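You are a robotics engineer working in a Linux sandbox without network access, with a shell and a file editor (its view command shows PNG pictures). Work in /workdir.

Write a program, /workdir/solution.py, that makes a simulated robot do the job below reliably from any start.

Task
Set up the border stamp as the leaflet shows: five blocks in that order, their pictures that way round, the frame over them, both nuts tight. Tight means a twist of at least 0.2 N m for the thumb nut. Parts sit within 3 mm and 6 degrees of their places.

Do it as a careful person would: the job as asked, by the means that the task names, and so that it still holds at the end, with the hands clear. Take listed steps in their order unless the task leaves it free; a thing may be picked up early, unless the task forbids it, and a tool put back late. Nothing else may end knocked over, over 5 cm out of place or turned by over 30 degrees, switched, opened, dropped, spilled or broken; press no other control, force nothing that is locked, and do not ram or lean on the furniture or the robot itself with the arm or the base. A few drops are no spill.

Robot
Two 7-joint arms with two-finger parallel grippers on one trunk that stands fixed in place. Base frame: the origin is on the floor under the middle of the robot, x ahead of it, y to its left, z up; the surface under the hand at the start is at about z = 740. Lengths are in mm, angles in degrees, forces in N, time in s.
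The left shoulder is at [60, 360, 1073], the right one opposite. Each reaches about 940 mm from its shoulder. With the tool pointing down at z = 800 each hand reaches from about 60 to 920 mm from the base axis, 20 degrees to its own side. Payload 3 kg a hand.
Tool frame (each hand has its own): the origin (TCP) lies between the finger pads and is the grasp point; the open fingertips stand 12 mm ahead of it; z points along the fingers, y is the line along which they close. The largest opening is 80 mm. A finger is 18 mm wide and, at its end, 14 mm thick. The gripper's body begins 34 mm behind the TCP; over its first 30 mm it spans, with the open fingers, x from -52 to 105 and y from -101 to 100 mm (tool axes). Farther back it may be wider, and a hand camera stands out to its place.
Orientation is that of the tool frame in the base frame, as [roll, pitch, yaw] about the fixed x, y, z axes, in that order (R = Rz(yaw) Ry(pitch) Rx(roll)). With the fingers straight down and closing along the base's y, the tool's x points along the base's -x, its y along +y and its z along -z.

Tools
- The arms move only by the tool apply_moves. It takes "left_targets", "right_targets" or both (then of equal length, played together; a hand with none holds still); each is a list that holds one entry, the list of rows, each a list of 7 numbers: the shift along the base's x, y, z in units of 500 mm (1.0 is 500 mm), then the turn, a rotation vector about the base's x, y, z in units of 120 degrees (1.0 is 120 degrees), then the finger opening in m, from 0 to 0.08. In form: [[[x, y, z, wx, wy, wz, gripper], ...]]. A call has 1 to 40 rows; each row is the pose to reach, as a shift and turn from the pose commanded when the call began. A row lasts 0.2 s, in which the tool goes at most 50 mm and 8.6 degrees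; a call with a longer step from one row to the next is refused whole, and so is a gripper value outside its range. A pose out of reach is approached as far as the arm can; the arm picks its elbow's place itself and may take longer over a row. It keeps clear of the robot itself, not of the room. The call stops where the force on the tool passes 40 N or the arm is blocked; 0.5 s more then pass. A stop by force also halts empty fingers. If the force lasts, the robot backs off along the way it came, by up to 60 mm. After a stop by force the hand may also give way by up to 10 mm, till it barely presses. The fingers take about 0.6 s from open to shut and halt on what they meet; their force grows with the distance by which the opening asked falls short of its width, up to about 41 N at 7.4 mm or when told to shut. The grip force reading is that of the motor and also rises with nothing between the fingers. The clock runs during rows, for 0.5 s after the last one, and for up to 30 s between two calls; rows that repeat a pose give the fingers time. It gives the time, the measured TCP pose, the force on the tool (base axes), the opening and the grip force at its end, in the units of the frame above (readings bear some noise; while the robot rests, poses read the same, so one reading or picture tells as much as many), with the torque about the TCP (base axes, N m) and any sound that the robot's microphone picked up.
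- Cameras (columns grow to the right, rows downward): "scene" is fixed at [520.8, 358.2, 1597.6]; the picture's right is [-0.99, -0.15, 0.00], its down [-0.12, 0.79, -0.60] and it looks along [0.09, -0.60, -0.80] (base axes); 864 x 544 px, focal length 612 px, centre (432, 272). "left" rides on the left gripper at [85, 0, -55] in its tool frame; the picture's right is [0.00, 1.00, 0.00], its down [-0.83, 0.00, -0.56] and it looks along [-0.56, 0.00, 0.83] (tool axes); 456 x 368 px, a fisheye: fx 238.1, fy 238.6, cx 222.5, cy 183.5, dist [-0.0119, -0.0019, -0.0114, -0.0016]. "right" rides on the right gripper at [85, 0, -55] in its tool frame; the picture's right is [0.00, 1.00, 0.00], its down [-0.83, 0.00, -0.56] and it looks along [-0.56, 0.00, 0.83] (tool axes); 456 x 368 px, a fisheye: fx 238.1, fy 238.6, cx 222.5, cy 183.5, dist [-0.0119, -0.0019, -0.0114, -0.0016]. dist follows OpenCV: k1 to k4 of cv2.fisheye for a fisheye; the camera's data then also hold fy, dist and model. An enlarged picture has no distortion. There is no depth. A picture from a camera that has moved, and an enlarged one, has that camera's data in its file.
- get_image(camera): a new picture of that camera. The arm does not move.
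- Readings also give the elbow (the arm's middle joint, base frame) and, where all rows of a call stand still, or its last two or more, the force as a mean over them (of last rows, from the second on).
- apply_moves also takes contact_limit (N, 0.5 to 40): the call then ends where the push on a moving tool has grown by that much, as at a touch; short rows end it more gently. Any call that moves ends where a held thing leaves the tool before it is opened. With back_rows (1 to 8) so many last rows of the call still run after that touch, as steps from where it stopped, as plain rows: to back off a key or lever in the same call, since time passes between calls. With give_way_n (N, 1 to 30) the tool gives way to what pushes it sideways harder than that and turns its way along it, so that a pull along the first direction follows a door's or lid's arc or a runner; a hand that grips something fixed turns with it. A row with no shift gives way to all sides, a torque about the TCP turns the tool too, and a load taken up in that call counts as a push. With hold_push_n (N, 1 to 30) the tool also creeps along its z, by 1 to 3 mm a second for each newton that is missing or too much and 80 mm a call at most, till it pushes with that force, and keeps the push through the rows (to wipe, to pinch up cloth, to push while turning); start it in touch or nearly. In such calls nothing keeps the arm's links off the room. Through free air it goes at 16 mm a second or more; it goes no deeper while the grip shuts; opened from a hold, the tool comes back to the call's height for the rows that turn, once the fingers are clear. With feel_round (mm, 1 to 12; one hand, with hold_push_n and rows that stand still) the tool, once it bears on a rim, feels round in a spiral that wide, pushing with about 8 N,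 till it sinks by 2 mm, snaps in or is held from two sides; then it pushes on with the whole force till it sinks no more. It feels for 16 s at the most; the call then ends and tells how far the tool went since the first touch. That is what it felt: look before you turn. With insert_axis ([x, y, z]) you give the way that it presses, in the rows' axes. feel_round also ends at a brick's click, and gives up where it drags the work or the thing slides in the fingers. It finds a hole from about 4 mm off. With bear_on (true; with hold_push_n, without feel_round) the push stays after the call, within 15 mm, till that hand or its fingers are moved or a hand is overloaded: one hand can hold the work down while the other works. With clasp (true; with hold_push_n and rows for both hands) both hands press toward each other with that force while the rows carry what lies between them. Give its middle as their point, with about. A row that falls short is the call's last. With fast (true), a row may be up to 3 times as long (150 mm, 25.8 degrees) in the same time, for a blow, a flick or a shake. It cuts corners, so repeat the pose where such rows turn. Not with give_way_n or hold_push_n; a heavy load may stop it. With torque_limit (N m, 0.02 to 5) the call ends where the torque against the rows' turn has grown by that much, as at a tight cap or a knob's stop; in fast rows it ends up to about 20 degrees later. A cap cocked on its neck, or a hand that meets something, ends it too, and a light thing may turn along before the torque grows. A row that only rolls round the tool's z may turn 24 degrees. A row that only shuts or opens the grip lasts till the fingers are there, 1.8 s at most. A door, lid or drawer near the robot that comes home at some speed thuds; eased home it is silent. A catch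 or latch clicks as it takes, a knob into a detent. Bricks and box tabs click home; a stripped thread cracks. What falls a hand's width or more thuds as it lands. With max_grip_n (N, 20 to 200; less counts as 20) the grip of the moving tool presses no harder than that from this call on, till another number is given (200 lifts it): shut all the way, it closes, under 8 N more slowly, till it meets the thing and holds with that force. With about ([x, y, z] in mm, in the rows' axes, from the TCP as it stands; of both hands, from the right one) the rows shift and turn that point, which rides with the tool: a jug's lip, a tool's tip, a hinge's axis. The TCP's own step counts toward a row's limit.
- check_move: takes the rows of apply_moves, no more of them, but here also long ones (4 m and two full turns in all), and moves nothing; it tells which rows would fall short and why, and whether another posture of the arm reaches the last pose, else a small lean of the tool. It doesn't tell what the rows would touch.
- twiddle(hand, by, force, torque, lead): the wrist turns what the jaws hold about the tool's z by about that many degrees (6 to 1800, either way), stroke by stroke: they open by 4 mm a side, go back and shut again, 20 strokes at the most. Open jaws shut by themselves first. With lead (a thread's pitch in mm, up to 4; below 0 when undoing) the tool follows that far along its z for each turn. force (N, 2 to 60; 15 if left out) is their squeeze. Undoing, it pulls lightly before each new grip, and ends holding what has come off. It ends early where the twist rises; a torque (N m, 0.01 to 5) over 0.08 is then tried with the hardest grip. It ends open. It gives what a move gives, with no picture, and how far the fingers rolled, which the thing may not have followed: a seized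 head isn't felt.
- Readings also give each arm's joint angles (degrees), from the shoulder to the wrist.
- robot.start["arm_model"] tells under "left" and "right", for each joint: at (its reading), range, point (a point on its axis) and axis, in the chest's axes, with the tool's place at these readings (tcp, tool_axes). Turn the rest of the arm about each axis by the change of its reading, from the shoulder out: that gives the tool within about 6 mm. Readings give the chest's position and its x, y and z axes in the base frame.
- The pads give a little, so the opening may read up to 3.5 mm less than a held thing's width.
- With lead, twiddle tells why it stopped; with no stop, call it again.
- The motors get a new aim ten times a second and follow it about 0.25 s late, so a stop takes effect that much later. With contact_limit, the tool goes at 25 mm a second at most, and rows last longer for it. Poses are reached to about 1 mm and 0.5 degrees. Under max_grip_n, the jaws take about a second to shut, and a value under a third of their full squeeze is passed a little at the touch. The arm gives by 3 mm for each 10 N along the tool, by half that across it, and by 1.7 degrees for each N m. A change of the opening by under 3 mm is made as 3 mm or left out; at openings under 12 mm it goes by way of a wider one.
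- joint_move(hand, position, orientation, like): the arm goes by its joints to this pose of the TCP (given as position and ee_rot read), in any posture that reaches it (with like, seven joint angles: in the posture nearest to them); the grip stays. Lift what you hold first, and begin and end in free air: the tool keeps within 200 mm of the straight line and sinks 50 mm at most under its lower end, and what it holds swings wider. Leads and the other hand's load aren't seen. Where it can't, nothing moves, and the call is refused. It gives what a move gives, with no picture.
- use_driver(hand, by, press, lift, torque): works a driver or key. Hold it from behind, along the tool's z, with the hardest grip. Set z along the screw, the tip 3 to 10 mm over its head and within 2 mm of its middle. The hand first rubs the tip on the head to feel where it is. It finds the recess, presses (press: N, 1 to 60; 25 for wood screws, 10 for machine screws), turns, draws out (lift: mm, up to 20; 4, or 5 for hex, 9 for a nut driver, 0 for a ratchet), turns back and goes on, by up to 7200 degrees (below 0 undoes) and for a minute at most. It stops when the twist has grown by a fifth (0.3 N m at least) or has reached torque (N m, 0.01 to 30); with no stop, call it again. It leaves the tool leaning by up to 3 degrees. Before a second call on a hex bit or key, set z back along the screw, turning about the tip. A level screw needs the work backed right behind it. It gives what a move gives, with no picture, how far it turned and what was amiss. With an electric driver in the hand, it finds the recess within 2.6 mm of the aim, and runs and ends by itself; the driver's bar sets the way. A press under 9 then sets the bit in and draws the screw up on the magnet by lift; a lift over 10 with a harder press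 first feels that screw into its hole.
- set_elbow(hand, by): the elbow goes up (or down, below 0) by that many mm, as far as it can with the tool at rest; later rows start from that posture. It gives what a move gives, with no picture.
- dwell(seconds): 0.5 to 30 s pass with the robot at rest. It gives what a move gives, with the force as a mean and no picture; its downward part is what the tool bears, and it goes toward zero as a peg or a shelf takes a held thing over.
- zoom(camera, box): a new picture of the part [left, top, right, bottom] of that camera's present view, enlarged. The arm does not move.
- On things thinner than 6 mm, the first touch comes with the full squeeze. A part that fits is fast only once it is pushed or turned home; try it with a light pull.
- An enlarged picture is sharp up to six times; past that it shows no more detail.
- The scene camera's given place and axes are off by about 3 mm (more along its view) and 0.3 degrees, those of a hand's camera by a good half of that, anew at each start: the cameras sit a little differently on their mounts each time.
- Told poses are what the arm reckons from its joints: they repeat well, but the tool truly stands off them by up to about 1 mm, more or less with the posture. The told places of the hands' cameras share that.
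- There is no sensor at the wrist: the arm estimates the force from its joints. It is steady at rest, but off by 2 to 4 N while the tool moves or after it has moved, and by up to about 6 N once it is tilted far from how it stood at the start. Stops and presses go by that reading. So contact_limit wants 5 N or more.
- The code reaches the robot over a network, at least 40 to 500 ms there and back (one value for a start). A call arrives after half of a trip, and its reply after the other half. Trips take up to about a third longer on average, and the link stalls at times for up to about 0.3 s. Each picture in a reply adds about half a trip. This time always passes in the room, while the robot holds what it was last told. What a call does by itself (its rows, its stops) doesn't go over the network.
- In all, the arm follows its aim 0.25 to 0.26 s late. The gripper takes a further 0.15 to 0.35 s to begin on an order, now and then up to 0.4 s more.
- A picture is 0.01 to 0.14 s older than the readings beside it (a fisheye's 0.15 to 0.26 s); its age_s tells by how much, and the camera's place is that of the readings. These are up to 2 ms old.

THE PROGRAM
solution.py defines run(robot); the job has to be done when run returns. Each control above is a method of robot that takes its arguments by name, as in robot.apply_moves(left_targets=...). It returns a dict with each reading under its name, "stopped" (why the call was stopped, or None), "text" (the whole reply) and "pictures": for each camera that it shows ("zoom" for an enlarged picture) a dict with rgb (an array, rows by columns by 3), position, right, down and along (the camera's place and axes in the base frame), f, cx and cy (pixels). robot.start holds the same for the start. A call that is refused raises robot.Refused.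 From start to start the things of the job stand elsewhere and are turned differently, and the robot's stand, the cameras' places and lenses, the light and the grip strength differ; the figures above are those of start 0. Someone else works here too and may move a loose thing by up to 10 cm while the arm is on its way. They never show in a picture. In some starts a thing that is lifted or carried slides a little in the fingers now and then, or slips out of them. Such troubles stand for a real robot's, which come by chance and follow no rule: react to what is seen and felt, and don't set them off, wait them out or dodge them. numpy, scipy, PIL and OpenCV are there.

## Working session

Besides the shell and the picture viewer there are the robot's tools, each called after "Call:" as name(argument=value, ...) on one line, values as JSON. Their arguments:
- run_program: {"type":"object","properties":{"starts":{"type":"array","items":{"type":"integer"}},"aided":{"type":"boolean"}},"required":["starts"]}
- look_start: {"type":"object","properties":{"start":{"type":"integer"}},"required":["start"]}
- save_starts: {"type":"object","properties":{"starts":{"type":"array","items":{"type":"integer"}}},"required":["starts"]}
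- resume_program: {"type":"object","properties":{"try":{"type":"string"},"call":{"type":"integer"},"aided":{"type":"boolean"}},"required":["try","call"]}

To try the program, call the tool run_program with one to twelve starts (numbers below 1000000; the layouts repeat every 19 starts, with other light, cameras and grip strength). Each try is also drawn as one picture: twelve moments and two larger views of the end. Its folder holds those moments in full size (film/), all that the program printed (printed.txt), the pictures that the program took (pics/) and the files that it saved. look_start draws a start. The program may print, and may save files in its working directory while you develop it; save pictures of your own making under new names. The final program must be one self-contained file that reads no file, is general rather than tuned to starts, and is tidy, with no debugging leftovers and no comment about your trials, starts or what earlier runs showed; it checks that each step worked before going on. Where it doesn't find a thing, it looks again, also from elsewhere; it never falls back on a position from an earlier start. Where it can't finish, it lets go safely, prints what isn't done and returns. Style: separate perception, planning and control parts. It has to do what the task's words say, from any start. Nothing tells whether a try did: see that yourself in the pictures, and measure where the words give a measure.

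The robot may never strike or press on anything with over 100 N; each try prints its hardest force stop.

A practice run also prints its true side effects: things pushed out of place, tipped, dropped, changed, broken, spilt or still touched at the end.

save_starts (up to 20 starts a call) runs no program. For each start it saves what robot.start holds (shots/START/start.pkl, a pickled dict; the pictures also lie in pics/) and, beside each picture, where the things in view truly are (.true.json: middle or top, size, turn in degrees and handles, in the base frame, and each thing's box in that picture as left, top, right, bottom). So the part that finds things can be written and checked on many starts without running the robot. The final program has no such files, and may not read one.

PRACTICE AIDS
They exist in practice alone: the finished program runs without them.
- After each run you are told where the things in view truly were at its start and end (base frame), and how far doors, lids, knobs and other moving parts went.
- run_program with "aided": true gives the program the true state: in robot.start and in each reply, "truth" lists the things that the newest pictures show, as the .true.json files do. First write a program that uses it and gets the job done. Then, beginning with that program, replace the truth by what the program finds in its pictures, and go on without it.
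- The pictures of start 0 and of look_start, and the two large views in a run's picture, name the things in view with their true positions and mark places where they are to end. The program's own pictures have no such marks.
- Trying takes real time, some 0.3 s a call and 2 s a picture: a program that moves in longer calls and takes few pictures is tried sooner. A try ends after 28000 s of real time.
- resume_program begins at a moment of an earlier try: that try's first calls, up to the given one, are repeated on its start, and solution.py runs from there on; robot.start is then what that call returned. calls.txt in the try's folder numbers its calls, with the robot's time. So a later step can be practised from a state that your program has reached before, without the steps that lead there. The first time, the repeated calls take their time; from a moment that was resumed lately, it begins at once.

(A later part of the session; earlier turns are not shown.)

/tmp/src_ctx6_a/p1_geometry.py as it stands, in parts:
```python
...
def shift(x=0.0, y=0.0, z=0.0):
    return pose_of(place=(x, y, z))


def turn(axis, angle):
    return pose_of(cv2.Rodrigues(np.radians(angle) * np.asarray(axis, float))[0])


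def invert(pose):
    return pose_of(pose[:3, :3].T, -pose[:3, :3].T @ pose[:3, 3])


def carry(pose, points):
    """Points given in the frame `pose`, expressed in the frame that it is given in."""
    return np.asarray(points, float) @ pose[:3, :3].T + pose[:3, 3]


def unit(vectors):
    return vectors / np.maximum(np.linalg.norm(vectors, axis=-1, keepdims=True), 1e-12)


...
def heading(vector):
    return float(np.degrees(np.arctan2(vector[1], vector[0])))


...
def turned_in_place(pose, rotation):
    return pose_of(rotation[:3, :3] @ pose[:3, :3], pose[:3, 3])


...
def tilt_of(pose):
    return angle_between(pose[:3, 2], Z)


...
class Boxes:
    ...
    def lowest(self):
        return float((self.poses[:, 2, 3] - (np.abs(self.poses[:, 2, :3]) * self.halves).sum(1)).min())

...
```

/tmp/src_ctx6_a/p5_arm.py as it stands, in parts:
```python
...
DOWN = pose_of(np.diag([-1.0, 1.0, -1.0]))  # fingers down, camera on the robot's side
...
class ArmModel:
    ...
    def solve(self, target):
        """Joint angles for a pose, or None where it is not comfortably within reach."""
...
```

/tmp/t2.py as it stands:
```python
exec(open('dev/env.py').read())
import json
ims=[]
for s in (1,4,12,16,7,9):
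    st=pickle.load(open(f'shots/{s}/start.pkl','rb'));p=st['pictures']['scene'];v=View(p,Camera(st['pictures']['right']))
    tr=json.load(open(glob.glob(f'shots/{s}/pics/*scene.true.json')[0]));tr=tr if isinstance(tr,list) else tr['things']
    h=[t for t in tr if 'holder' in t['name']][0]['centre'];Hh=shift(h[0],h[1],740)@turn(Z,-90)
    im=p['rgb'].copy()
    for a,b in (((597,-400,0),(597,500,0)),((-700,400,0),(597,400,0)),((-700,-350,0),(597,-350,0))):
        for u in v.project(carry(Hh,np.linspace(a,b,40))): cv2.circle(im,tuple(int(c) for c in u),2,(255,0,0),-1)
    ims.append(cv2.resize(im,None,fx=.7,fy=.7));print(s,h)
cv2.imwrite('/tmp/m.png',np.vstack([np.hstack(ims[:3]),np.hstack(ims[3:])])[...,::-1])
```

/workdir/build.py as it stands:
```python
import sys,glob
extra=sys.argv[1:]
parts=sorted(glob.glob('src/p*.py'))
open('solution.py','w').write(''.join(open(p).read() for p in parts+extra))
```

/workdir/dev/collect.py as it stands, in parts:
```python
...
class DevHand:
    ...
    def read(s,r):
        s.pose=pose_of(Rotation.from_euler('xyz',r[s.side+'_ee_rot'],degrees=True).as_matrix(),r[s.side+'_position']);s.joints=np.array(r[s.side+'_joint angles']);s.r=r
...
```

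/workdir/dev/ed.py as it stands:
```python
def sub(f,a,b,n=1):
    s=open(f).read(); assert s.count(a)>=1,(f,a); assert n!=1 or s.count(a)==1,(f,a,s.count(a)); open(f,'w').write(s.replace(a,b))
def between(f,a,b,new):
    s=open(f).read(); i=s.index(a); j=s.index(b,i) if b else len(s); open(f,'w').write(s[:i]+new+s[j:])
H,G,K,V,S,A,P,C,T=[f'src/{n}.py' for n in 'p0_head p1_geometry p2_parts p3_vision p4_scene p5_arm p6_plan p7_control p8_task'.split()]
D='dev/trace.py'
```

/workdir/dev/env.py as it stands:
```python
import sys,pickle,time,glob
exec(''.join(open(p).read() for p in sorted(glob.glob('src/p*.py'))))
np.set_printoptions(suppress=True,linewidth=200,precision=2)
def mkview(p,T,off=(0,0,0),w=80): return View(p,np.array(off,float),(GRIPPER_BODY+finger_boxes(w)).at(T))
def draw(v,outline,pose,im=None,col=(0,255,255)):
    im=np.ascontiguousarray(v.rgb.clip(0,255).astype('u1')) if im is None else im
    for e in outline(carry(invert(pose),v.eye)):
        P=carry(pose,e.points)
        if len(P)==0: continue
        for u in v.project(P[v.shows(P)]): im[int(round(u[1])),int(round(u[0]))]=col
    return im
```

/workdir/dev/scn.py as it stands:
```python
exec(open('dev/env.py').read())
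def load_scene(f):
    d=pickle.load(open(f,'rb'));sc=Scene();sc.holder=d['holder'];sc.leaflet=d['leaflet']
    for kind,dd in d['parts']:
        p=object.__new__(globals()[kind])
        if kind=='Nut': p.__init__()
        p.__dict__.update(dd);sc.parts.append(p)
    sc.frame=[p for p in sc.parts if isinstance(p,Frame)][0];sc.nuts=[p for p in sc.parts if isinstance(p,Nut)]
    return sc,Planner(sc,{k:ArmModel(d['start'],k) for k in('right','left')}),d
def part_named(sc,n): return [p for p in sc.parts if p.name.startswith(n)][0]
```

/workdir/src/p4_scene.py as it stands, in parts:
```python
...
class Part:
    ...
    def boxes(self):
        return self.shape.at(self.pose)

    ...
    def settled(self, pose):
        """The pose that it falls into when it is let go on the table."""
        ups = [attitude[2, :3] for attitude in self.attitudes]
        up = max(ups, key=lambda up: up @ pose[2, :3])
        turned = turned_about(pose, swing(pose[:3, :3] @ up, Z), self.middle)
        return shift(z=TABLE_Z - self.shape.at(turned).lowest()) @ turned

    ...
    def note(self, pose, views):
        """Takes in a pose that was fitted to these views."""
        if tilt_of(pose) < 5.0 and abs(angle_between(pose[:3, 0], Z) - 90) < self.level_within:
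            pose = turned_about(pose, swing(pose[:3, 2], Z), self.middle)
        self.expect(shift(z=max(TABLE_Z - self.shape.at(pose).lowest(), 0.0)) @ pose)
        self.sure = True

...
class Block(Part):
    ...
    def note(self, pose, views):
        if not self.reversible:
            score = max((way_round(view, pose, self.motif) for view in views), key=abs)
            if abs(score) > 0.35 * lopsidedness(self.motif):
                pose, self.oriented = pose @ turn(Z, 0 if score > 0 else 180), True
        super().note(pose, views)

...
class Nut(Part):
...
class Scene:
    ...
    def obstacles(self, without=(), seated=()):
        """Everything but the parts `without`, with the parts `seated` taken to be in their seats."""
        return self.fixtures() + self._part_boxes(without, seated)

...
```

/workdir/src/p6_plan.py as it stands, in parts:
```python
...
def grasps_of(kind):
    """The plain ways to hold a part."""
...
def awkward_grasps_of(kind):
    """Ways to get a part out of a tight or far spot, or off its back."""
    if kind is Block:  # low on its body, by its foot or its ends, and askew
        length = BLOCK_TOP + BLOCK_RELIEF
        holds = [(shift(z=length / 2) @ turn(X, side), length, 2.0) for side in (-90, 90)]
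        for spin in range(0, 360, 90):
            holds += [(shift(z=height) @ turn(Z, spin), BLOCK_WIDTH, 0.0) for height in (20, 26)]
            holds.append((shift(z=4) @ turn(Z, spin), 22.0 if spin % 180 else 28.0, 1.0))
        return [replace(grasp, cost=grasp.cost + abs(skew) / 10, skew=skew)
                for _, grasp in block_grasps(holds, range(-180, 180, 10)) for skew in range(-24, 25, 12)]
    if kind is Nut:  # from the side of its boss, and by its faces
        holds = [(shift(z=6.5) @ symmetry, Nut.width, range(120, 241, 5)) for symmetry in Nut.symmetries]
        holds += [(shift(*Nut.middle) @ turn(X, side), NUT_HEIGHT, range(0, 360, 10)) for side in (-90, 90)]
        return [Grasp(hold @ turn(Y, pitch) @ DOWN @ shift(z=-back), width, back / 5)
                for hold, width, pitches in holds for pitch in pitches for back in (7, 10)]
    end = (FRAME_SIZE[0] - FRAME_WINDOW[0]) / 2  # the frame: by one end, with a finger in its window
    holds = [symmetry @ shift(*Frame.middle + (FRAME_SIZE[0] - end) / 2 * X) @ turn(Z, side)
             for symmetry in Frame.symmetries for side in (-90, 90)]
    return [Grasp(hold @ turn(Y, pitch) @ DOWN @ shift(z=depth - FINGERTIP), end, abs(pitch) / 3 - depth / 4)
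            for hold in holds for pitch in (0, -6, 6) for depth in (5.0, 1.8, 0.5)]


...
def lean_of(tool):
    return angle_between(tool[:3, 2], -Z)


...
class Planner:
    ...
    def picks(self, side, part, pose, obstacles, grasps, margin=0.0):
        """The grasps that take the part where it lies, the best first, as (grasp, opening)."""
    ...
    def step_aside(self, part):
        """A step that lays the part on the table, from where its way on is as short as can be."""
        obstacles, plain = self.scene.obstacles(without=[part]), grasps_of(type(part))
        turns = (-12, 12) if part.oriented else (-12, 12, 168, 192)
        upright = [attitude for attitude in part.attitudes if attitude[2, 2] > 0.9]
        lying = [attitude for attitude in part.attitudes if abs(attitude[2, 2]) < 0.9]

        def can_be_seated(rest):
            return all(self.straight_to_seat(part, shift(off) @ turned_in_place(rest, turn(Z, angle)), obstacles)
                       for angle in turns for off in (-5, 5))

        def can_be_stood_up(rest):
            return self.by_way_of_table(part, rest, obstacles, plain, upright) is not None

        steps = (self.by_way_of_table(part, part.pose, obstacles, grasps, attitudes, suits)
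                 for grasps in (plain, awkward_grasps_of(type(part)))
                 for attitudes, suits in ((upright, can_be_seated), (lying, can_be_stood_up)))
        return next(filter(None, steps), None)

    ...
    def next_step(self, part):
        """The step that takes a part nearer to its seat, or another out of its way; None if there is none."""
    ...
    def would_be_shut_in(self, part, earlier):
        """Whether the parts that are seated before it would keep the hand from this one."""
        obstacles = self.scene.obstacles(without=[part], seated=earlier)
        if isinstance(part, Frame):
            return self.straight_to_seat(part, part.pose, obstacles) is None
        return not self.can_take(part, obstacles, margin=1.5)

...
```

```bash
cd /workdir && sed -n 370,720p src/p3_vision.py; ls runs/026_start10 runs/026_start2 runs/026_start12 | grep -v '^pics\|^film'
```

```text
        radial, sight = unit(rim.points - height * Z), eye - rim.points
        rim.normals = sight_normals(rim.points, np.cross(Z, radial), radial + outward, eye)
        edges.append(rim.only(((radial * sight).sum(1) > 0) != (sight @ outward > 0)))
    edges = [part.only(~NUT_WHEEL.hide(eye, part.points)) for part in edges]
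    if abs(rise) > 0.25:
        edges.append(circle_edges((rise > 0) * NUT_HEIGHT * Z, NUT_RING[0], eye, "bright", 40, hole=True))
    if rise > 0.25:
        edges.append(circle_edges(NUT_HEIGHT * Z, NUT_RING[1], eye, "bright", 60))
    return edges


def nut_outline(eye):
    """The brass, the wheel's fluted rims as far as they show, and its sides."""
    angles, pitch = np.linspace(0, 360, 120, endpoint=False), 360 / NUT_FLUTES
    off_flute = wrap(angles * NUT_FLUTES) / NUT_FLUTES / (0.277 * pitch)
    radii = NUT_RADIUS - NUT_FLUTE_DEPTH * np.maximum(1 - off_flute ** 2, 0)
    rim = radii[:, None] * np.c_[np.cos(np.radians(angles)), np.sin(np.radians(angles)), 0 * angles]
    tangents = np.roll(rim, -1, axis=0) - np.roll(rim, 1, axis=0)
    edges = nut_brass_outline(eye)
    for height, outward in ((BOSS_HEIGHT, -1), (NUT_HEIGHT, 1)):
        points = rim + height * Z
        seen = ((eye[2] - height) * outward > 0) | ((unit(rim) * unit(eye - points)).sum(1) > 0.25)
        normals = sight_normals(points, tangents, unit(rim) + 0.01 * outward * Z, eye)
        edges.append(Edges(points, normals, None).only(seen))
    if abs(unit(eye)[2]) < 0.7:
        edges += cylinder_edges(BOSS_HEIGHT * Z, NUT_RADIUS - 0.15, NUT_HEIGHT - BOSS_HEIGHT, eye, None, 0.5)
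    return edges


def leaflet_outline(eye):
    half = LEAFLET_SIZE[0] / 2
    edges = [line_edges((5 - half, 0, 0), (half - 5, 0, 0), -Y, eye, "pale", 6)]
    return edges + [line_edges((side * half, 4, 0), (side * half, 110, 0), side * X, eye, "pale", 3)
                    for side in (-1, 1)]


def find_edges(view, edges, reach):
    """How far along its normal each edge point is seen (NaN where it is not seen)."""
    step = 0.7 * view.pixel_size(edges.points.mean(0))
    count = int(max(reach / step, 3)) + 4
    offsets = np.arange(-count, count + 1) * step
    lines = edges.points[:, None] + offsets[:, None] * edges.normals[:, None]
    contrast = np.linalg.norm(np.gradient(view.sample(view.rgb, lines), axis=1), axis=2)[:, 3:-3]
    fall = np.ones_like(contrast)
    if edges.cue:
        cue = view.sample(view.cue(edges.cue), lines)
        fall = np.clip(cue[:, :-6] - cue[:, 6:], 0, 1)
    offsets = offsets[3:-3]
    best = (contrast * fall * np.exp(-0.7 * (offsets / offsets[-1]) ** 2))[:, 1:-1].argmax(1) + 1
    rows = np.arange(len(best))
    before, peak, after = (contrast[rows, best + k] for k in (-1, 0, 1))
    fine = np.clip((after - before) / np.maximum(2 * (2 * peak - before - after), 1e-6), -1, 1)
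    return np.where((fall[rows, best] > 0.3) & (peak > 1.0), offsets[best] + fine * step, np.nan)


def fit_outline(views, outline, pose, reaches, place_spread=20.0, tilt_spread=20.0, spin_spread=None):
    """Refines a pose until the outline lies on the edges in the pictures.

    The spreads tell how far the fit may stray from the given pose where the edges say little:
    by a shift, by a tilt and by a spin about the vertical, which is like the tilt if not given.
    """
    first, support = pose, 0.0
    lever = np.radians(1.0)
    spreads = [place_spread] * 3 + [tilt_spread] * 2 + [spin_spread or tilt_spread]
    stiffness = np.diag(np.array(spreads, float) ** -2)
    for reach in reaches:
        slopes, gaps, pixels = [], [], []
        for view in views:
            for edges in outline(carry(invert(pose), view.eye)):
                edges = edges.at(pose)
                edges = edges.only(view.shows(edges.points))
                if len(edges.points):
                    gaps.append(find_edges(view, edges, reach))
                    slopes.append(np.c_[edges.normals, lever * np.cross(edges.points - pose[:3, 3], edges.normals)])
                    pixels.append(np.full(len(edges.points), view.pixel_size(edges.points.mean(0))))
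        if not gaps:
            return Fit(pose, 0.0)
        slopes, gaps, pixels = (np.concatenate(parts) for parts in (slopes, gaps, pixels))
        found, gaps = np.isfinite(gaps), np.nan_to_num(gaps)
        strayed = np.r_[pose[:3, 3] - first[:3, 3], rotation_vector(pose[:3, :3] @ first[:3, :3].T)]
        change = np.zeros(6)
        for scale in (1.0, 0.5, 0.25, 0.15, 0.15):
            misfit = (gaps - slopes @ change) / np.maximum(scale * reach, 0.6 * pixels)
            weights = found / (1 + misfit ** 2) / (2 * pixels + 0.2 * reach) ** 2
            change = np.linalg.solve((slopes.T * weights) @ slopes + stiffness,
                                     (slopes.T * weights) @ gaps - stiffness @ strayed)
        support = float(np.mean(found & (np.abs(gaps - slopes @ change) < 0.25 + pixels)))
        pose = shift(*change[:3]) @ turned_in_place(pose, turn(unit(change[3:]), np.linalg.norm(change[3:])))
    return Fit(pose, support if found.sum() >= 25 else 0.0)


def fit_in_fingers(view, outline, tool, expected, pitches, turn_spread):
    """Fits a part that is held between the pads, where it may have slid and pitched."""
    def fit_from(pose, reaches):
        return fit_outline([view], outline, pose, reaches, 3.0, turn_spread)

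    def merit(fit):
        distance, angle = pose_gap(fit.pose, expected)
        return fit.support - 0.003 * distance - 0.006 * angle

    fit = fit_from(expected, (3, 2, 1, 0.5, 0.5))
    if fit.support > 0.92:
        return fit
    across = unit(np.cross(Y, carry(invert(tool), view.eye)))
    starts = [tool @ shift(*offset * across) @ turn(Y, pitch) @ invert(tool) @ expected
              for offset in range(-12, 13, 4) for pitch in pitches]
    slid = max((fit_from(start, (3, 2, 1, 0.5)) for start in starts), key=merit)
    slid = fit_from(slid.pose, (1, 0.5, 0.5))
    return slid if merit(slid) > merit(fit) + 0.02 else fit


def locate_frame(views):
    """The frame's pose, on its rests, on the table or on the holder; None if it is not seen."""
    best = None
    for height in TABLE_Z + np.array(FRAME_LEVELS):
        guess = spot_frame(views, height)
        if guess is not None:
            fit = fit_outline(views, frame_outline, guess, (9, 6, 4, 3, 2, 1, 0.5, 0.5))
            best = fit if fit.support > (0.7 if best is None else best.support) else best
            if fit.support > 0.9:
                break
    return best


def camera_offset(views, fits, known=None):
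    """Where the camera truly sits, in its own axes, and the holder's place; None if the views disagree.

    A camera that is off its told place sees the holder shifted, and the shift turns with it.
    """
    slopes = [np.c_[np.eye(3), -view.axes] / 0.5 for view in views]
    values = [fit.pose[:3, 3] / 0.5 for fit in fits]
    spreads = np.array([100.0, 100.0, 0.2, 3.0, 3.0, 3.0] if known is None else [0.3] * 3 + [3.0] * 3)
    expected = np.r_[fits[0].pose[:2, 3] if known is None else known[:2], HOLDER_Z, 0.0, 0.0, 0.0]
    solution = np.linalg.lstsq(np.vstack(slopes + [np.diag(1 / spreads)]),
                               np.concatenate(values + [expected / spreads]), rcond=None)[0]
    misfit = np.abs(np.vstack(slopes) @ solution - np.concatenate(values)).max() * 0.5
    return (solution[3:], solution[:3]) if misfit < 2.0 else None


def spread_directions(count):
    heights = 1 - 2 * (np.arange(count) + 0.5) / count
    angles = np.arange(count) * np.pi * (3 - np.sqrt(5))
    return np.c_[np.sqrt(1 - heights ** 2)[:, None] * np.c_[np.cos(angles), np.sin(angles)], heights]


BLOCK_TURNS = np.array([(swing(Z, axis) @ turn(Z, spin))[:3, :3]
                        for axis in spread_directions(260) for spin in range(0, 180, 12)])


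def block_blob(view, colour, near):
    """The patch of this colour that best fits a block near a place, or None."""
    size = view.pixel_size(near)
    mask = ndimage.binary_opening(view.cue(colour) > 0, iterations=max(1, int(0.6 / size)))
    patches = blobs(ndimage.binary_closing(mask, iterations=max(1, int(1.0 / size))), 200 / size ** 2)
    return min(patches, key=lambda patch: np.linalg.norm(middle_of(patch) - view.project(near)), default=None)


def block_guesses(view, blob, near, count):
    """Poses whose convex silhouette is most like the patch's, all well apart."""
    border = cv2.convexHull(np.argwhere(blob)[:, ::-1].astype(np.float32))[:, 0]
    frame = swing(Z, view.rays(middle_of(blob)))[:3, :3]
    rays, distance = view.rays(border) @ frame, np.linalg.norm(near - view.eye)
    angles = np.linspace(0, 2 * np.pi, 32, endpoint=False)
    sides = np.c_[np.cos(angles), np.sin(angles)]
    seen = (distance * rays[:, :2] / rays[:, 2:] @ sides.T).max(0) - BLOCK_ROUNDING
    core = Boxes(BLOCK.poses, BLOCK.halves - BLOCK_ROUNDING).corners().reshape(-1, 3) - BLOCK_MIDDLE
    corners = core @ BLOCK_TURNS.swapaxes(1, 2) @ frame
    widths = (corners[..., :2] / (1 + corners[..., 2:] / distance) @ sides.T).max(1)
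    shifts = (seen - widths) @ sides / 16
    scales = np.clip(seen.mean() / widths.mean(1), 0.9, 1.12)
    misfit = np.abs(seen - shifts @ sides.T - scales[:, None] * widths).mean(1)
    guesses = []
    while len(guesses) < count:
        k = misfit.argmin()
        middle = view.eye + frame @ np.r_[shifts[k], distance] / scales[k]
        guesses.append(pose_of(BLOCK_TURNS[k], middle - BLOCK_TURNS[k] @ BLOCK_MIDDLE))
        alike = (BLOCK_TURNS[:, :, 2] @ BLOCK_TURNS[k, :, 2] > 0.93) & (
            np.abs(BLOCK_TURNS[:, :, 0] @ BLOCK_TURNS[k, :, 0]) > 0.9)
        misfit[alike] = np.inf
    return guesses


def block_mismatch(view, colour, pose):
    """The area in mm2 over which a picture disagrees with the block at this pose."""
    middle = carry(pose, BLOCK_MIDDLE)
    steps = np.arange(-30, 30, 0.6)
    grid = plane_grid(pose_of(swing(Z, middle - view.eye)[:3, :3], middle), steps, steps)
    points = grid.reshape(-1, 3)
    coloured = view.sample(view.cue(colour), grid).ravel() > 0
    wrong = Boxes(BLOCK.poses, BLOCK.halves - 0.2).at(pose).hide(view.eye, points, -np.inf) != coloured
    if carry(invert(pose), view.eye)[2] > BLOCK_TOP:
        relief, core = (Boxes.spanning((-half, half, -half, half, BLOCK_TOP, BLOCK_TOP + 1.4)).at(pose)
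                        .hide(view.eye, points, -np.inf) for half in (8.5, 2.0))
        wrong = np.where(core, coloured, wrong & ~relief)
    return float((wrong & view.shows(points)).sum() * 0.36)


def locate_block(views, colour, near):
    """The block's pose in any attitude, up to a half turn about its axis; None if it is not seen."""
    best, least = None, np.inf
    for view in views:
        blob = block_blob(view, colour, near)
        for guess in block_guesses(view, blob, near, 8) if blob is not None else ():
            fit = fit_outline(views, block_outline(colour), guess, (4, 3, 2, 1, 0.5))
            cost = np.mean([block_mismatch(seen, colour, fit.pose) for seen in views])
            cost += 100 * (1 - fit.support)
            if cost < least:
                best, least = fit, cost
    return best if least < 130 and best.support > 0.6 else None


def brass_rings(view, near):
    """Ellipses of bright rings round dark holes that have the size of a nut's, nearest first."""
    width = 2 * NUT_RING[1] / view.pixel_size(near)
    rings = []
    for level in np.geomspace(30, 235, 14):
        mask = (view.rgb[..., 0] > level).astype(np.uint8)
        contours, links = cv2.findContours(mask, cv2.RETR_CCOMP, cv2.CHAIN_APPROX_NONE)
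        for hole, (*_, parent) in zip(contours, links[0] if contours else ()):
            if parent < 0 or len(hole) < 12:
                continue
            outer, inner = cv2.fitEllipse(contours[parent]), cv2.fitEllipse(hole)
            filled = cv2.contourArea(contours[parent]) / max(np.pi / 4 * np.prod(outer[1]), 1e-6)
            if (0.7 < outer[1][1] / width < 1.5 and 0.55 < inner[1][1] / outer[1][1] < 0.85
                    and np.hypot(*np.subtract(outer[0], inner[0])) < 0.08 * width and abs(filled - 1) < 0.04):
                rings.append((np.array(outer[0]), (np.array(outer[1]) + inner[1]) / 2, outer[2]))
    return sorted(rings, key=lambda ring: np.linalg.norm(ring[0] - view.project(near)))


def nut_guesses(view, ring):
    """The two poses of a nut whose ring would look like this ellipse."""
    centre, (narrow, wide), angle = ring
    along = wide / 2 * np.array([-np.sin(np.radians(angle)), np.cos(np.radians(angle))])
    ray, ends = view.rays(centre), view.rays([centre - along, centre + along])
    face = view.eye + ray * sum(NUT_RING) / np.linalg.norm(ends[1] - ends[0])
    lean = np.degrees(np.arccos(narrow / wide))
    return [shift(*face) @ turn(unit(ends[1] - ends[0]), side * lean) @ swing(Z, -ray) @ shift(z=-NUT_HEIGHT)
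            for side in (-1, 1)]


def boss_guesses(view, near):
    """Poses of a nut, in all attitudes, whose boss would be the patch of brass nearest to a place."""
    size = view.pixel_size(near)
    mask = ndimage.binary_opening(view.cue("warm") > 2, iterations=max(1, int(0.4 / size)))
    patches = [patch for patch in blobs(mask, 20 / size ** 2) if patch.sum() * size ** 2 < 260]
    for patch in sorted(patches, key=lambda patch: np.linalg.norm(middle_of(patch) - view.project(near)))[:1]:
        boss, ray = view.on_level(middle_of(patch), near[2]), view.rays(middle_of(patch))
        yield from (shift(*boss) @ swing(Z, axis) @ shift(z=-BOSS_HEIGHT / 2)
                    for axis in spread_directions(60) if axis @ ray > -0.4)


def wheel_covers_ground(view, pose):
    """Whether the picture shows something other than the ground where a nut's wheel would be."""
    angles = np.linspace(0, 2 * np.pi, 24, endpoint=False)
    inside = carry(pose, np.c_[10 * np.cos(angles), 10 * np.sin(angles), np.full(24, 9.0)])
    return np.mean(view.sample(view.cue("ground"), inside[None]) < 0.5) > 0.6


def refine_nut(views, pose, place_spread=20.0, tilt_spread=20.0):
    """Fits the brass first, and then the whole outline at each turn of the flutes."""
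    spreads = place_spread, tilt_spread, 20.0
    pose = fit_outline(views, nut_brass_outline, pose, (3, 2, 1, 0.5), *spreads).pose
    return max((fit_outline(views, nut_outline, pose @ turn(Z, spin), (1.5, 1, 0.7, 0.5, 0.4), *spreads)
                for spin in np.arange(4) * 90 / NUT_FLUTES), key=lambda fit: fit.support)


def locate_nut(views, near):
    """The nut's pose in any attitude; None if it is not seen."""
    fits = [refine_nut(views, guess) for view in views
            for ring in brass_rings(view, near)[:1] for guess in nut_guesses(view, ring)]
    if not any(fit.support > 0.8 for fit in fits):
        rough = [fit_outline(views, nut_outline, guess, (4, 3, 2, 1)) for guess in boss_guesses(views[-1], near)
                 if wheel_covers_ground(views[-1], guess)]
        fits += [refine_nut(views, fit.pose) for fit in sorted(rough, key=lambda fit: -fit.support)[:4]]
    return max((fit for fit in fits if fit.support > 0.6 and wheel_covers_ground(views[-1], fit.pose)),
               key=lambda fit: fit.support, default=None)


# ======================================================================================
# Perception: the leaflet and the blocks' pictures
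# ======================================================================================

MOTIF_STEPS = np.linspace(-0.5, 0.5, 48) * BLOCK_WIDTH
MOTIF_INNER = (slice(4, -4),) * 2


def face_colour(patch):
    """The colour of a block's face round its picture."""
    rim = np.maximum(*np.abs(np.meshgrid(MOTIF_STEPS, MOTIF_STEPS)))
    return np.median(patch[(rim > 7.0) & (rim < 8.8)], axis=0)


def motif_of(patch):
    """From 0 on a face's colour to 1 on its dark picture."""
    face = face_colour(patch)
    tint = face - face.mean()
    return np.clip(1 - patch @ tint / max(face @ tint, 1e-6), 0, 1).astype(np.float32)


def colour_name(rgb):
    def distance(name):
        hue, saturation, _ = COLOURS[name]
        return np.hypot(*(chroma(rgb) - saturation * np.array([np.cos(np.radians(hue)), np.sin(np.radians(hue))])))
    return min(COLOURS, key=distance)


def read_row(view, leaflet):
    """The top view's five (colour, picture) from left to right; None if it can't be read."""
    step = 0.25
    xs, ys = (np.arange(-reach, reach, step) + middle for reach, middle in zip((75, 45), LEAFLET_TOP_VIEW))
    grid = plane_grid(leaflet, xs, ys)
    sheet = view.sample(view.rgb, grid)
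    sheet /= np.median(sheet[view.covers(grid)], axis=0)
    ink = ((sheet.min(2) < 0.42) | (np.ptp(sheet, axis=2) > 0.2)) & view.covers(grid)
    for blob in blobs(ndimage.binary_opening(ndimage.binary_closing(ink, iterations=2), iterations=4), 500 / step ** 2):
        (column, row), sides, angle = cv2.minAreaRect(np.argwhere(blob)[:, ::-1].astype(np.float32))
        if not (5.2 < max(sides) / min(sides) < 6.5 and blob.sum() > 0.88 * np.prod(sides)):
            continue
        scale = max(sides) * step / (FRAME_WINDOW[0] + 0.8)
        window = leaflet @ shift(xs[0] + column * step, ys[0] + row * step) @ turn(Z, wrap(4 * angle) / 4)
        grey = view.sample(view.rgb, plane_grid(window, scale * POCKET_XS, scale * np.array([-16, 16])))
        faces = [view.sample(view.rgb, plane_grid(window, scale * (x + MOTIF_STEPS), scale * MOTIF_STEPS))
                 * grey.mean() / grey.mean((0, 1)) for x in POCKET_XS]
        row = [(colour_name(face_colour(face)), motif_of(face)) for face in faces]
        if len(dict(row)) == len(row):
            return row
    return None


def likeness(motif, seen):
    return float(cv2.matchTemplate(motif * np.pad(np.ones((42, 42), np.float32), 3), seen[MOTIF_INNER],
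                                   cv2.TM_CCOEFF_NORMED).max())


def lopsidedness(motif):
    """How much a half turn changes a picture."""
    return likeness(motif, motif) - likeness(motif[::-1, ::-1], motif)


def way_round(view, pose, motif):
    """Above zero if the block's picture lies as the motif does, below zero if it is reversed."""
    eye = carry(invert(pose), view.eye) - BLOCK_TOP * Z
    grid = plane_grid(pose @ shift(z=BLOCK_TOP + BLOCK_RELIEF), MOTIF_STEPS, MOTIF_STEPS)
    if unit(eye)[2] < 0.4 or not view.shows(grid[8:-7:8, 8:-7:8].reshape(-1, 3)).all():
        return 0.0
    seen = motif_of(view.sample(view.rgb, grid))
    wall = BLOCK_RELIEF * eye[1::-1] / eye[2] * len(MOTIF_STEPS) / BLOCK_WIDTH
    upright, reverse = (likeness(np.max([ndimage.shift(picture, wall * part, order=1) for part in (0, 0.5, 1)], axis=0),
                                 seen) for picture in (motif, motif[::-1, ::-1]))
    return upright - reverse
runs/026_start10:
calls.txt
meta.pkl
out.txt
printed.txt
scene_132.pkl
scene_142.pkl
scene_145.pkl
scene_214.pkl
scene_351.pkl
scene_361.pkl
scene_363.pkl
scene_366.pkl
scene_369.pkl
scene_372.pkl
scene_375.pkl
scene_378.pkl
scene_381.pkl
scene_384.pkl
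scene_387.pkl
scene_390.pkl
scene_393.pkl
scene_396.pkl
scene_survey.pkl
solution.py

runs/026_start12:
calls.txt
meta.pkl
out.txt
printed.txt
scene_138.pkl
scene_242.pkl
scene_survey.pkl
solution.py

runs/026_start2:
calls.txt
meta.pkl
out.txt
printed.txt
scene_211.pkl
scene_250.pkl
scene_286.pkl
scene_321.pkl
scene_356.pkl
scene_375.pkl
scene_506.pkl
scene_511.pkl
scene_517.pkl
scene_522.pkl
scene_527.pkl
scene_533.pkl
scene_538.pkl
scene_543.pkl
scene_548.pkl
scene_553.pkl
scene_559.pkl
scene_564.pkl
scene_569.pkl
scene_574.pkl
scene_survey.pkl
solution.py
```

```bash
cd /workdir && cat > dev/t_next.py <<'EOF'
exec(open('dev/scn.py').read())
def show(st):
    if st is None: return None
    return f"{st.part.name} {st.side} lean{lean_of(st.part.pose@st.grasp.tool):.0f} w{st.grasp.width:.0f} skew{st.grasp.skew:.0f} open{st.opening:.0f} "+('seat' if st.rest is None else f'rest{carry(st.rest,st.part.middle).round()} tilt{tilt_of(st.rest):.0f} yaw{heading(st.rest[:3,0]):.0f}')
if __name__=='__main__':
    f,name=sys.argv[1:3]
    sc,pl,d=load_scene(f); p=part_named(sc,name)
    print(p.name,p.place,tilt_of(p.pose),p.seated)
    if p.pose is not None:
        p.note(p.pose,[]) if not isinstance(p,Block) else None
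    for k in range(4):
        t=time.time();st=pl.next_step(p);print(show(st),f'{time.time()-t:.1f}s')
        if st is None or st.rest is None and st.part is p: break
        q=st.part
        if st.rest is None: q.pose=sc.holder@q.seat;q.seated=True
        else: q.pose=q.settled(st.rest);q.oriented=True
EOF
python3 dev/t_next.py runs/026_start10/scene_361.pkl frame; python3 dev/t_next.py runs/026_start10/scene_396.pkl frame; python3 dev/t_next.py runs/026_start2/scene_506.pkl left; python3 dev/t_next.py runs/026_start2/scene_574.pkl left;python3 dev/t_next.py runs/026_start2/scene_574.pkl right
```

```text
frame [ 648.25 -148.85  763.48] 41.40289749395387 False
frame left lean41 w51 skew0 open66 rest[ 512. -149.  748.] tilt15 yaw-90 0.2s
frame right lean0 w44 skew0 open59 seat 0.0s
frame [ 648.46 -148.49  763.71] 39.65917063151176 False
frame left lean40 w51 skew0 open66 rest[ 512. -149.  748.] tilt15 yaw-90 0.2s
frame right lean0 w44 skew0 open59 seat 0.0s
left nut [699.2  -48.8  804.53] 0.0 True
left nut right lean0 w26 skew0 open41 seat 0.0s
left nut [699.2  -48.8  804.53] 0.0 True
left nut right lean0 w26 skew0 open41 seat 0.0s
right nut [ 833.06 -252.2   746.58] 0.0 False
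right nut right lean0 w26 skew0 open41 seat 0.1s
```

```bash
cd /workdir && cat > dev/t_all.py <<'EOF'
__name__='x';exec(open('dev/t_next.py').read())
rng=np.random.default_rng(int(sys.argv[1]))
def land(q,st,sc):
    if st.rest is None:
        q.pose=sc.holder@q.seat;q.seated=True
        if isinstance(q,Nut): q.pose=shift(z=-6)@q.pose;q.threaded=True
    else:
        q.pose=shift(*rng.normal(0,2,2))@turned_in_place(q.settled(st.rest),turn(Z,rng.normal(0,4)))
        if not q.oriented and tilt_of(q.pose)<5:
            q.oriented=True;q.pose=q.pose@turn(Z,180*rng.integers(2))
for f in sys.argv[2:]:
    sc,pl,d=load_scene(f);out=[];t=time.time();worst=0
    parts=[p for p in sc.parts if p.seat is not None]
    for p in sc.parts:
        if p.pose is not None: p.pose=shift(*rng.normal(0,.5,2))@turned_in_place(p.pose,turn(Z,rng.normal(0,1)))
    for k,p in enumerate(parts):
        if pl.would_be_shut_in(p,parts[:k]):
            st=pl.step_aside(p);out.append(p.name[:3]+':room'+('-' if st is None else st.side[0]))
            if st: land(p,st,sc)
    for p in parts:
        for n in range(7):
            if p.seated: break
            t1=time.time();st=pl.next_step(p);worst=max(worst,time.time()-t1)
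            if st is None: out.append(p.name[:3]+':NONE');p.pose=sc.holder@p.seat;p.seated=True;break
            if st.rest is not None or st.part is not p: out.append(st.part.name[:3]+':'+st.side[0]+f'{tilt_of(st.rest):.0f}'+('' if st.part is p else '!'))
            land(st.part,st,sc)
        else: out.append('LOOP')
    print(f.split('/')[1],' '.join(out),f'{time.time()-t:.0f}s worst {worst:.0f}s',flush=True)
EOF
A="$(ls runs/026_*/scene_survey.pkl)"; B="$(ls runs/021_start{4,5,13,14,18}/scene_survey.pkl runs/019_start{0,3}/scene_survey.pkl)"
(OMP_NUM_THREADS=1 python3 dev/t_all.py 1 $A > /tmp/a.txt 2>&1 &  OMP_NUM_THREADS=1 python3 dev/t_all.py 1 $B > /tmp/b.txt 2>&1; wait); cat /tmp/a.txt /tmp/b.txt
```

```text
026_start1 fra:roomr rig:roomr yel:r0 red:l0 2s worst 1s
026_start10 blu:rooml fra:roomr blu:r20 red:r0 2s worst 1s
026_start11 fra:roomr 0s worst 0s
026_start12 fra:roomr pin:l25 1s worst 1s
026_start15 fra:roomr yel:r98 yel:r20 pin:r0 red:r0 2s worst 1s
026_start16 ora:roomr fra:roomr ora:r20 blu:r0 2s worst 0s
026_start17 fra:roomr yel:r92 yel:r20 blu:r0 1s worst 0s
026_start2 fra:roomr rig:roomr blu:r0 1s worst 0s
026_start6 fra:roomr 1s worst 0s
026_start7 fra:roomr red:r10 1s worst 0s
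026_start8 fra:roomr 0s worst 0s
026_start9 fra:roomr blu:r0 0s worst 0s
Traceback (most recent call last):
  File "/workdir/dev/t_all.py", line 23, in <module>
    t1=time.time();st=pl.next_step(p);worst=max(worst,time.time()-t1)
                      ~~~~~~~~~~~~^^^
  File "<string>", line 1660, in next_step
  File "<string>", line 1147, in part_over_seat_of
  File "<string>", line 1148, in <genexpr>
AttributeError: 'Block' object has no attribute 'threaded'
```

```bash
cd /workdir && sed -i 's/        p.__dict__.update(dd)/        p.threaded=False;p.__dict__.update(dd)/' dev/scn.py && B="$(ls runs/021_start{4,5,13,14,18}/scene_survey.pkl runs/019_start{0,3}/scene_survey.pkl)"; A="$(ls runs/026_*/scene_survey.pkl)"
(OMP_NUM_THREADS=1 python3 dev/t_all.py 2 $A > /tmp/a.txt 2>&1 &  OMP_NUM_THREADS=1 python3 dev/t_all.py 1 $B > /tmp/b.txt 2>&1; wait); cat /tmp/a.txt /tmp/b.txt
```

```text
026_start1 fra:roomr rig:room- yel:r0 red:l0 rig:NONE 3s worst 1s
026_start10 blu:rooml fra:roomr blu:r20 red:r0 2s worst 1s
026_start11 fra:roomr 0s worst 0s
026_start12 fra:roomr pin:l25 1s worst 1s
026_start15 fra:roomr yel:r98 yel:r20 pin:r0 red:r0 2s worst 1s
026_start16 ora:roomr fra:roomr ora:r20 blu:r0 2s worst 0s
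026_start17 fra:roomr yel:r92 yel:r20 blu:r0 1s worst 0s
026_start2 fra:roomr rig:roomr blu:r0 1s worst 0s
026_start6 fra:roomr 1s worst 0s
026_start7 fra:roomr red:r10 1s worst 0s
026_start8 fra:roomr 0s worst 0s
026_start9 fra:roomr blu:r0 1s worst 0s
019_start0 fra:roomr blu:r0 2s worst 1s
019_start3 fra:roomr blu:l20 1s worst 0s
021_start13 fra:roomr blu:r0 red:l20 2s worst 1s
021_start14 red:roomr fra:roomr blu:r0 red:r20 2s worst 0s
021_start18 fra:roomr ora:r0 pin:r0 blu:l92 blu:r20 red:r0 2s worst 1s
021_start4 red:roomr fra:roomr ora:r0 yel:r0 blu:r0 red:r20 4s worst 1s
021_start5 fra:roomr red:r0 1s worst 0s
```

```bash
cd /workdir && cat > /tmp/t1.py <<'EOF'
__name__='x';exec(open('dev/t_next.py').read())
sc,pl,d=load_scene('runs/026_start1/scene_survey.pkl')
for p in sc.parts: print(p.name,carry(invert(sc.holder),p.place),round(tilt_of(p.pose)), (invert(sc.holder)@p.pose)[:3,2])
p=part_named(sc,'right');print(p.boxes().lowest())
ob=sc.obstacles(without=[p])
rng=np.random.default_rng(0);P=p.pose
for k in range(12):
    p.pose=shift(*rng.normal(0,.7,3))@turned_in_place(P,turn(unit(rng.normal(0,1,3)),2))
    n1=len(list(pl.picks('right',p,p.pose,ob,grasps_of(Nut))));n2=len(list(pl.picks('right',p,p.pose,ob,awkward_grasps_of(Nut))))
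    print(n1,n2,show(pl.step_aside(p)),show(pl.next_step(p)))
EOF
python3 /tmp/t1.py; grep -n "nut" runs/026_start1/out.txt | head -20
```

```text
orange block [119.28 138.84 -32.41] 0 [-0.  0.  1.]
yellow block [-275.12   53.79  -26.39] 0 [ 0. -0.  1.]
pink block [212.02  81.07 -26.59] 0 [-0. -0.  1.]
blue block [ 10.29  93.14 -25.75] 0 [ 0. -0.  1.]
red block [-254.47  107.72  -26.92] 0 [ 0. -0.  1.]
frame [  0.27 -81.73 -32.93] 1 [ 0.   -0.02  1.  ]
left nut [-249.85  -55.72  -39.41] 0 [-0. -0.  1.]
right nut [ 272.61 -126.31  -42.95] 41 [ 0.   -0.65  0.76]
green block [179.48   4.85 -26.38] 0 [0. 0. 1.]
738.8844237499842
2 0 right nut right lean12 w26 skew0 open41 rest[ 512. -400.  748.] tilt10 yaw-66 right nut right lean12 w26 skew0 open41 rest[ 512. -400.  748.] tilt10 yaw-66
2 0 right nut right lean6 w26 skew0 open33 rest[ 512. -400.  748.] tilt10 yaw-39 right nut right lean6 w26 skew0 open33 rest[ 512. -400.  748.] tilt10 yaw-39
2 0 right nut right lean7 w26 skew0 open41 rest[ 512. -400.  747.] tilt0 yaw20 right nut right lean7 w26 skew0 open41 rest[ 512. -400.  747.] tilt0 yaw20
2 0 right nut right lean10 w26 skew0 open41 rest[ 512. -400.  748.] tilt10 yaw-66 right nut right lean10 w26 skew0 open41 rest[ 512. -400.  748.] tilt10 yaw-66
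2 0 right nut right lean7 w26 skew0 open33 rest[ 512. -400.  748.] tilt10 yaw-38 right nut right lean7 w26 skew0 open33 rest[ 512. -400.  748.] tilt10 yaw-38
3 0 right nut right lean13 w26 skew0 open41 rest[ 512. -400.  747.] tilt0 yaw22 right nut right lean13 w26 skew0 open41 rest[ 512. -400.  747.] tilt0 yaw22
2 0 right nut right lean11 w26 skew0 open41 rest[ 512. -400.  748.] tilt10 yaw-65 right nut right lean11 w26 skew0 open41 rest[ 512. -400.  748.] tilt10 yaw-65
2 0 right nut right lean8 w26 skew0 open33 rest[ 512. -400.  748.] tilt10 yaw-37 right nut right lean8 w26 skew0 open33 rest[ 512. -400.  748.] tilt10 yaw-37
2 0 right nut right lean6 w26 skew0 open41 rest[ 512. -400.  748.] tilt10 yaw-38 right nut right lean6 w26 skew0 open41 rest[ 512. -400.  748.] tilt10 yaw-38
3 0 right nut right lean9 w26 skew0 open41 rest[ 512. -400.  747.] tilt0 yaw20 right nut right lean9 w26 skew0 open41 rest[ 512. -400.  747.] tilt0 yaw20
8 0 right nut right lean6 w26 skew0 open41 rest[ 512. -400.  747.] tilt0 yaw20 right nut right lean6 w26 skew0 open41 rest[ 512. -400.  747.] tilt0 yaw20
2 0 right nut right lean6 w26 skew0 open41 rest[ 512. -400.  748.] tilt10 yaw-38 right nut right lean6 w26 skew0 open41 rest[ 512. -400.  748.] tilt10 yaw-38
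8:[21 p10 t38]  see nut 1 l0.99 [ 570. -422.  752.] err[-1.8 -0.5  0.6] yaw164 tilt42/42 
9:[23 p11 t42]  see nut 2 r0.99 [ 571. -422.  750.] err[-1.  -0.2 -1.1] yaw164 tilt41/42 
15:[35 p17 t58]  see nut 1 l1.00 [641. 101. 755.] err[-1.   0.1  0.9] yaw1 tilt0/0 
16:[37 p18 t62]  see nut 2 r0.99 [641. 100. 753.] err[-0.6 -0.7 -0.6] yaw1 tilt0/0 
```

```bash
cd /workdir && python3 - <<'EOF'
exec(open('dev/ed.py').read())
sub(P,'''    if kind is Nut:  # from the side of its boss, and by its faces
        holds = [(shift(z=6.5) @ symmetry, Nut.width, range(120, 241, 5)) for symmetry in Nut.symmetries]
''','''    if kind is Nut:  # between its flutes, from the side of its boss, and by its faces
        holds = [(shift(z=9) @ symmetry @ turn(Z, spin), Nut.width, range(-70, 71, 10))
                 for symmetry in Nut.symmetries for spin in (10, 20)]
        holds += [(shift(z=6.5) @ symmetry, Nut.width, range(120, 241, 5)) for symmetry in Nut.symmetries]
''')
EOF
for s in 2 3 4 5 6 7; do python3 dev/t_all.py $s runs/026_start{1,10}/scene_survey.pkl; done
(for s in 3 4 5; do OMP_NUM_THREADS=1 python3 dev/t_all.py $s runs/026_*/scene_survey.pkl; done > /tmp/a.txt 2>&1 &  for s in 2 3 4 5; do OMP_NUM_THREADS=1 python3 dev/t_all.py $s runs/021_start{4,5,13,14,18}/scene_survey.pkl runs/019_start{0,3}/scene_survey.pkl; done > /tmp/b.txt 2>&1; wait); cat /tmp/a.txt /tmp/b.txt | grep -- 'NONE\|LOOP\|room-\|!\|Err'; cat /tmp/a.txt /tmp/b.txt | wc -l
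```

```text
026_start1 fra:roomr rig:roomr yel:r0 red:l0 2s worst 1s
026_start10 blu:rooml fra:roomr blu:r20 red:r0 red:r0 red:r0 3s worst 1s
026_start1 fra:roomr rig:roomr yel:r0 red:l0 2s worst 1s
026_start10 blu:roomr fra:roomr blu:r20 red:r0 2s worst 1s
026_start1 fra:roomr rig:roomr yel:r0 red:l0 2s worst 1s
026_start10 blu:roomr fra:roomr blu:r20 red:r0 2s worst 1s
026_start1 fra:roomr rig:roomr yel:r0 red:l0 2s worst 1s
026_start10 blu:rooml fra:roomr blu:r20 red:r0 2s worst 1s
026_start1 fra:roomr rig:roomr yel:r0 red:l0 2s worst 1s
026_start10 blu:rooml fra:roomr blu:r20 red:r0 2s worst 1s
026_start1 fra:roomr rig:roomr yel:r0 red:l0 2s worst 1s
026_start10 blu:rooml fra:roomr blu:r20 red:r0 2s worst 1s
64
```

```bash
cd /workdir && sed 's/            land(st.part,st,sc)/            land(st.part,st,sc);print(show(st),st.part.place,heading(st.part.pose[:3,0]),tilt_of(st.part.pose),st.part.oriented)/' dev/t_all.py > /tmp/t2.py; python3 /tmp/t2.py 2 runs/026_start{1,10}/scene_survey.pkl | tail -12
```

```text
yellow block right lean0 w20 skew0 open35 seat [ 697.14 -122.95  804.  ] -89.86746203233983 0.0 True
pink block right lean0 w20 skew0 open27 seat [ 697.2  -148.95  804.  ] -89.86746203233983 0.0 True
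blue block right lean80 w20 skew0 open35 rest[512.  51. 762.] tilt20 yaw-38 [510.25  51.58 759.  ] 141.99807906060923 0.0 True
blue block right lean0 w20 skew0 open35 seat [ 697.26 -174.95  804.  ] -89.86746203233983 0.0 True
red block right lean10 w20 skew0 open35 rest[ 513. -349.  759.] tilt0 yaw38 [ 510.89 -345.84  759.  ] 39.12494591664785 0.0 True
red block right lean0 w20 skew0 open35 rest[ 513. -349.  759.] tilt0 yaw39 [ 513.49 -349.93  759.  ] 36.36606766158351 0.0 True
red block right lean0 w20 skew0 open35 rest[ 513. -349.  759.] tilt0 yaw16 [ 514.45 -349.58  759.  ] 13.329635214591793 0.0 True
red block right lean0 w20 skew0 open35 seat [ 697.32 -200.95  804.  ] -89.86746203233983 0.0 True
frame right lean0 w44 skew0 open59 seat [ 697.2  -148.95  795.5 ] -89.86746203233983 0.0 True
left nut right lean0 w26 skew0 open41 seat [696.97 -48.95 805.  ] -89.86746203233983 0.0 True
right nut right lean0 w26 skew0 open41 seat [ 697.43 -248.95  805.  ] -89.86746203233983 0.0 True
026_start10 blu:rooml fra:roomr blu:r20 red:r0 red:r0 red:r0 3s worst 1s
```

```bash
cd /workdir && cat > /tmp/t3.py <<'EOF'
__name__='x';exec(open('dev/t_next.py').read())
sc,pl,d=load_scene('runs/026_start10/scene_survey.pkl')
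arm=pl.arms['right'];print(arm.limits.T)
for pos in ((513,-349),(513,-150),(513,51),(700,-200),(460,-450)):
  print(pos)
  for yaw in range(-180,180,15):
    T=shift(*pos,770)@turn(Z,yaw)@DOWN
    j=[arm.solve(shift(z=z)@T) for z in (0,55)]
    print(yaw,'-' if j[0] is None else round(j[0][6]),'-' if j[1] is None else '',end=' | ')
  print()
EOF
python3 /tmp/t3.py
```

```text
[[-164.  -99. -164.    6. -164.  -33. -209.]
 [ 164.   99.  164.  174.  164.  179.  119.]]
(513, -349)
-180 -179  | -165 -194  | -150 - - | -135 - - | -120 - - | -105 106  | -90 91  | -75 76  | -60 61  | -45 46  | -30 31  | -15 16  | 0 1  | 15 -14  | 30 -29  | 45 -44  | 60 -59  | 75 -74  | 90 -89  | 105 -104  | 120 -119  | 135 -134  | 150 -149  | 165 -164  | 
(513, -150)
-180 -155  | -165 -170  | -150 -185  | -135 - - | -120 - - | -105 - - | -90 - - | -75 100  | -60 85  | -45 70  | -30 55  | -15 40  | 0 25  | 15 10  | 30 -5  | 45 -20  | 60 -35  | 75 -50  | 90 -65  | 105 -80  | 120 -95  | 135 -110  | 150 -125  | 165 -140  | 
(513, 51)
-180 -138  | -165 -153  | -150 -168  | -135 -183  | -120 -198  | -105 - - | -90 - - | -75 - - | -60 102  | -45 87  | -30 72  | -15 57  | 0 42  | 15 27  | 30 12  | 45 -3  | 60 -18  | 75 -33  | 90 -48  | 105 -63  | 120 -78  | 135 -93  | 150 -108  | 165 -123  | 
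(700, -200)
-180 -166  | -165 -181  | -150 -196  | -135 - - | -120 - - | -105 - - | -90 104  | -75 89  | -60 74  | -45 59  | -30 44  | -15 29  | 0 14  | 15 -1  | 30 -16  | 45 -31  | 60 -46  | 75 -61  | 90 -76  | 105 -91  | 120 -106  | 135 -121  | 150 -136  | 165 -151  | 
(460, -450)
-180 -193  | -165 - - | -150 - - | -135 - - | -120 107  | -105 92  | -90 77  | -75 62  | -60 47  | -45 32  | -30 17  | -15 2  | 0 -13  | 15 -28  | 30 -43  | 45 -58  | 60 -73  | 75 -88  | 90 -103  | 105 -118  | 120 -133  | 135 -148  | 150 -163  | 165 -178  | 
```

```bash
cd /workdir && python3 - <<'EOF'
exec(open('dev/ed.py').read())
sub(P,"        turns = (-12, 12) if part.oriented else (-12, 12, 168, 192)\n","        turns = [half + error for half in ((0,) if part.oriented else (0, 180)) for error in (-12, 12, -4, 4)]\n")
EOF
(for s in 2 3 4; do OMP_NUM_THREADS=1 python3 dev/t_all.py $s runs/026_*/scene_survey.pkl; done > /tmp/a.txt 2>&1 &  for s in 2 3 4 5; do OMP_NUM_THREADS=1 python3 dev/t_all.py $s runs/021_start{4,5,13,14,18}/scene_survey.pkl runs/019_start{0,3}/scene_survey.pkl; done > /tmp/b.txt 2>&1; wait); cat /tmp/a.txt /tmp/b.txt | grep -- 'NONE\|LOOP\|room-\|!\|Err'; cat /tmp/a.txt /tmp/b.txt | awk '{$NF="";$(NF-1)="";$(NF-2)="";print}' | sort | uniq -c; python3 build.py dev/base.py dev/trace.py
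```

```text
      2 019_start0 fra:roomr blu:r0   
      1 019_start0 fra:roomr blu:r0 blu:r0   
      1 019_start0 yel:roomr fra:roomr blu:r0   
      4 019_start3 fra:roomr blu:l20   
      4 021_start13 fra:roomr blu:r0 red:l20   
      4 021_start14 red:roomr fra:roomr blu:r0 red:r20   
      3 021_start18 blu:rooml fra:roomr ora:r0 pin:r0 blu:r20 red:r0   
      1 021_start18 fra:roomr ora:r0 pin:r0 blu:l92 blu:r20 red:r0   
      4 021_start4 red:roomr fra:roomr ora:r0 yel:r0 blu:r0 red:r20   
      4 021_start5 fra:roomr red:r0   
      3 026_start1 fra:roomr rig:roomr yel:r0 red:l0   
      1 026_start10 blu:rooml fra:roomr blu:r20 red:r0   
      2 026_start10 blu:roomr fra:roomr blu:r20 red:r0   
      3 026_start11 fra:roomr   
      3 026_start12 fra:roomr pin:l25   
      3 026_start15 fra:roomr yel:r98 yel:r20 pin:r0 red:r0   
      3 026_start16 ora:roomr fra:roomr ora:r20 blu:r0   
      3 026_start17 fra:roomr yel:r92 yel:r20 blu:r0   
      3 026_start2 fra:roomr rig:roomr blu:r0   
      3 026_start6 fra:roomr   
      3 026_start7 fra:roomr red:r10   
      3 026_start8 fra:roomr   
      3 026_start9 fra:roomr blu:r0   
```

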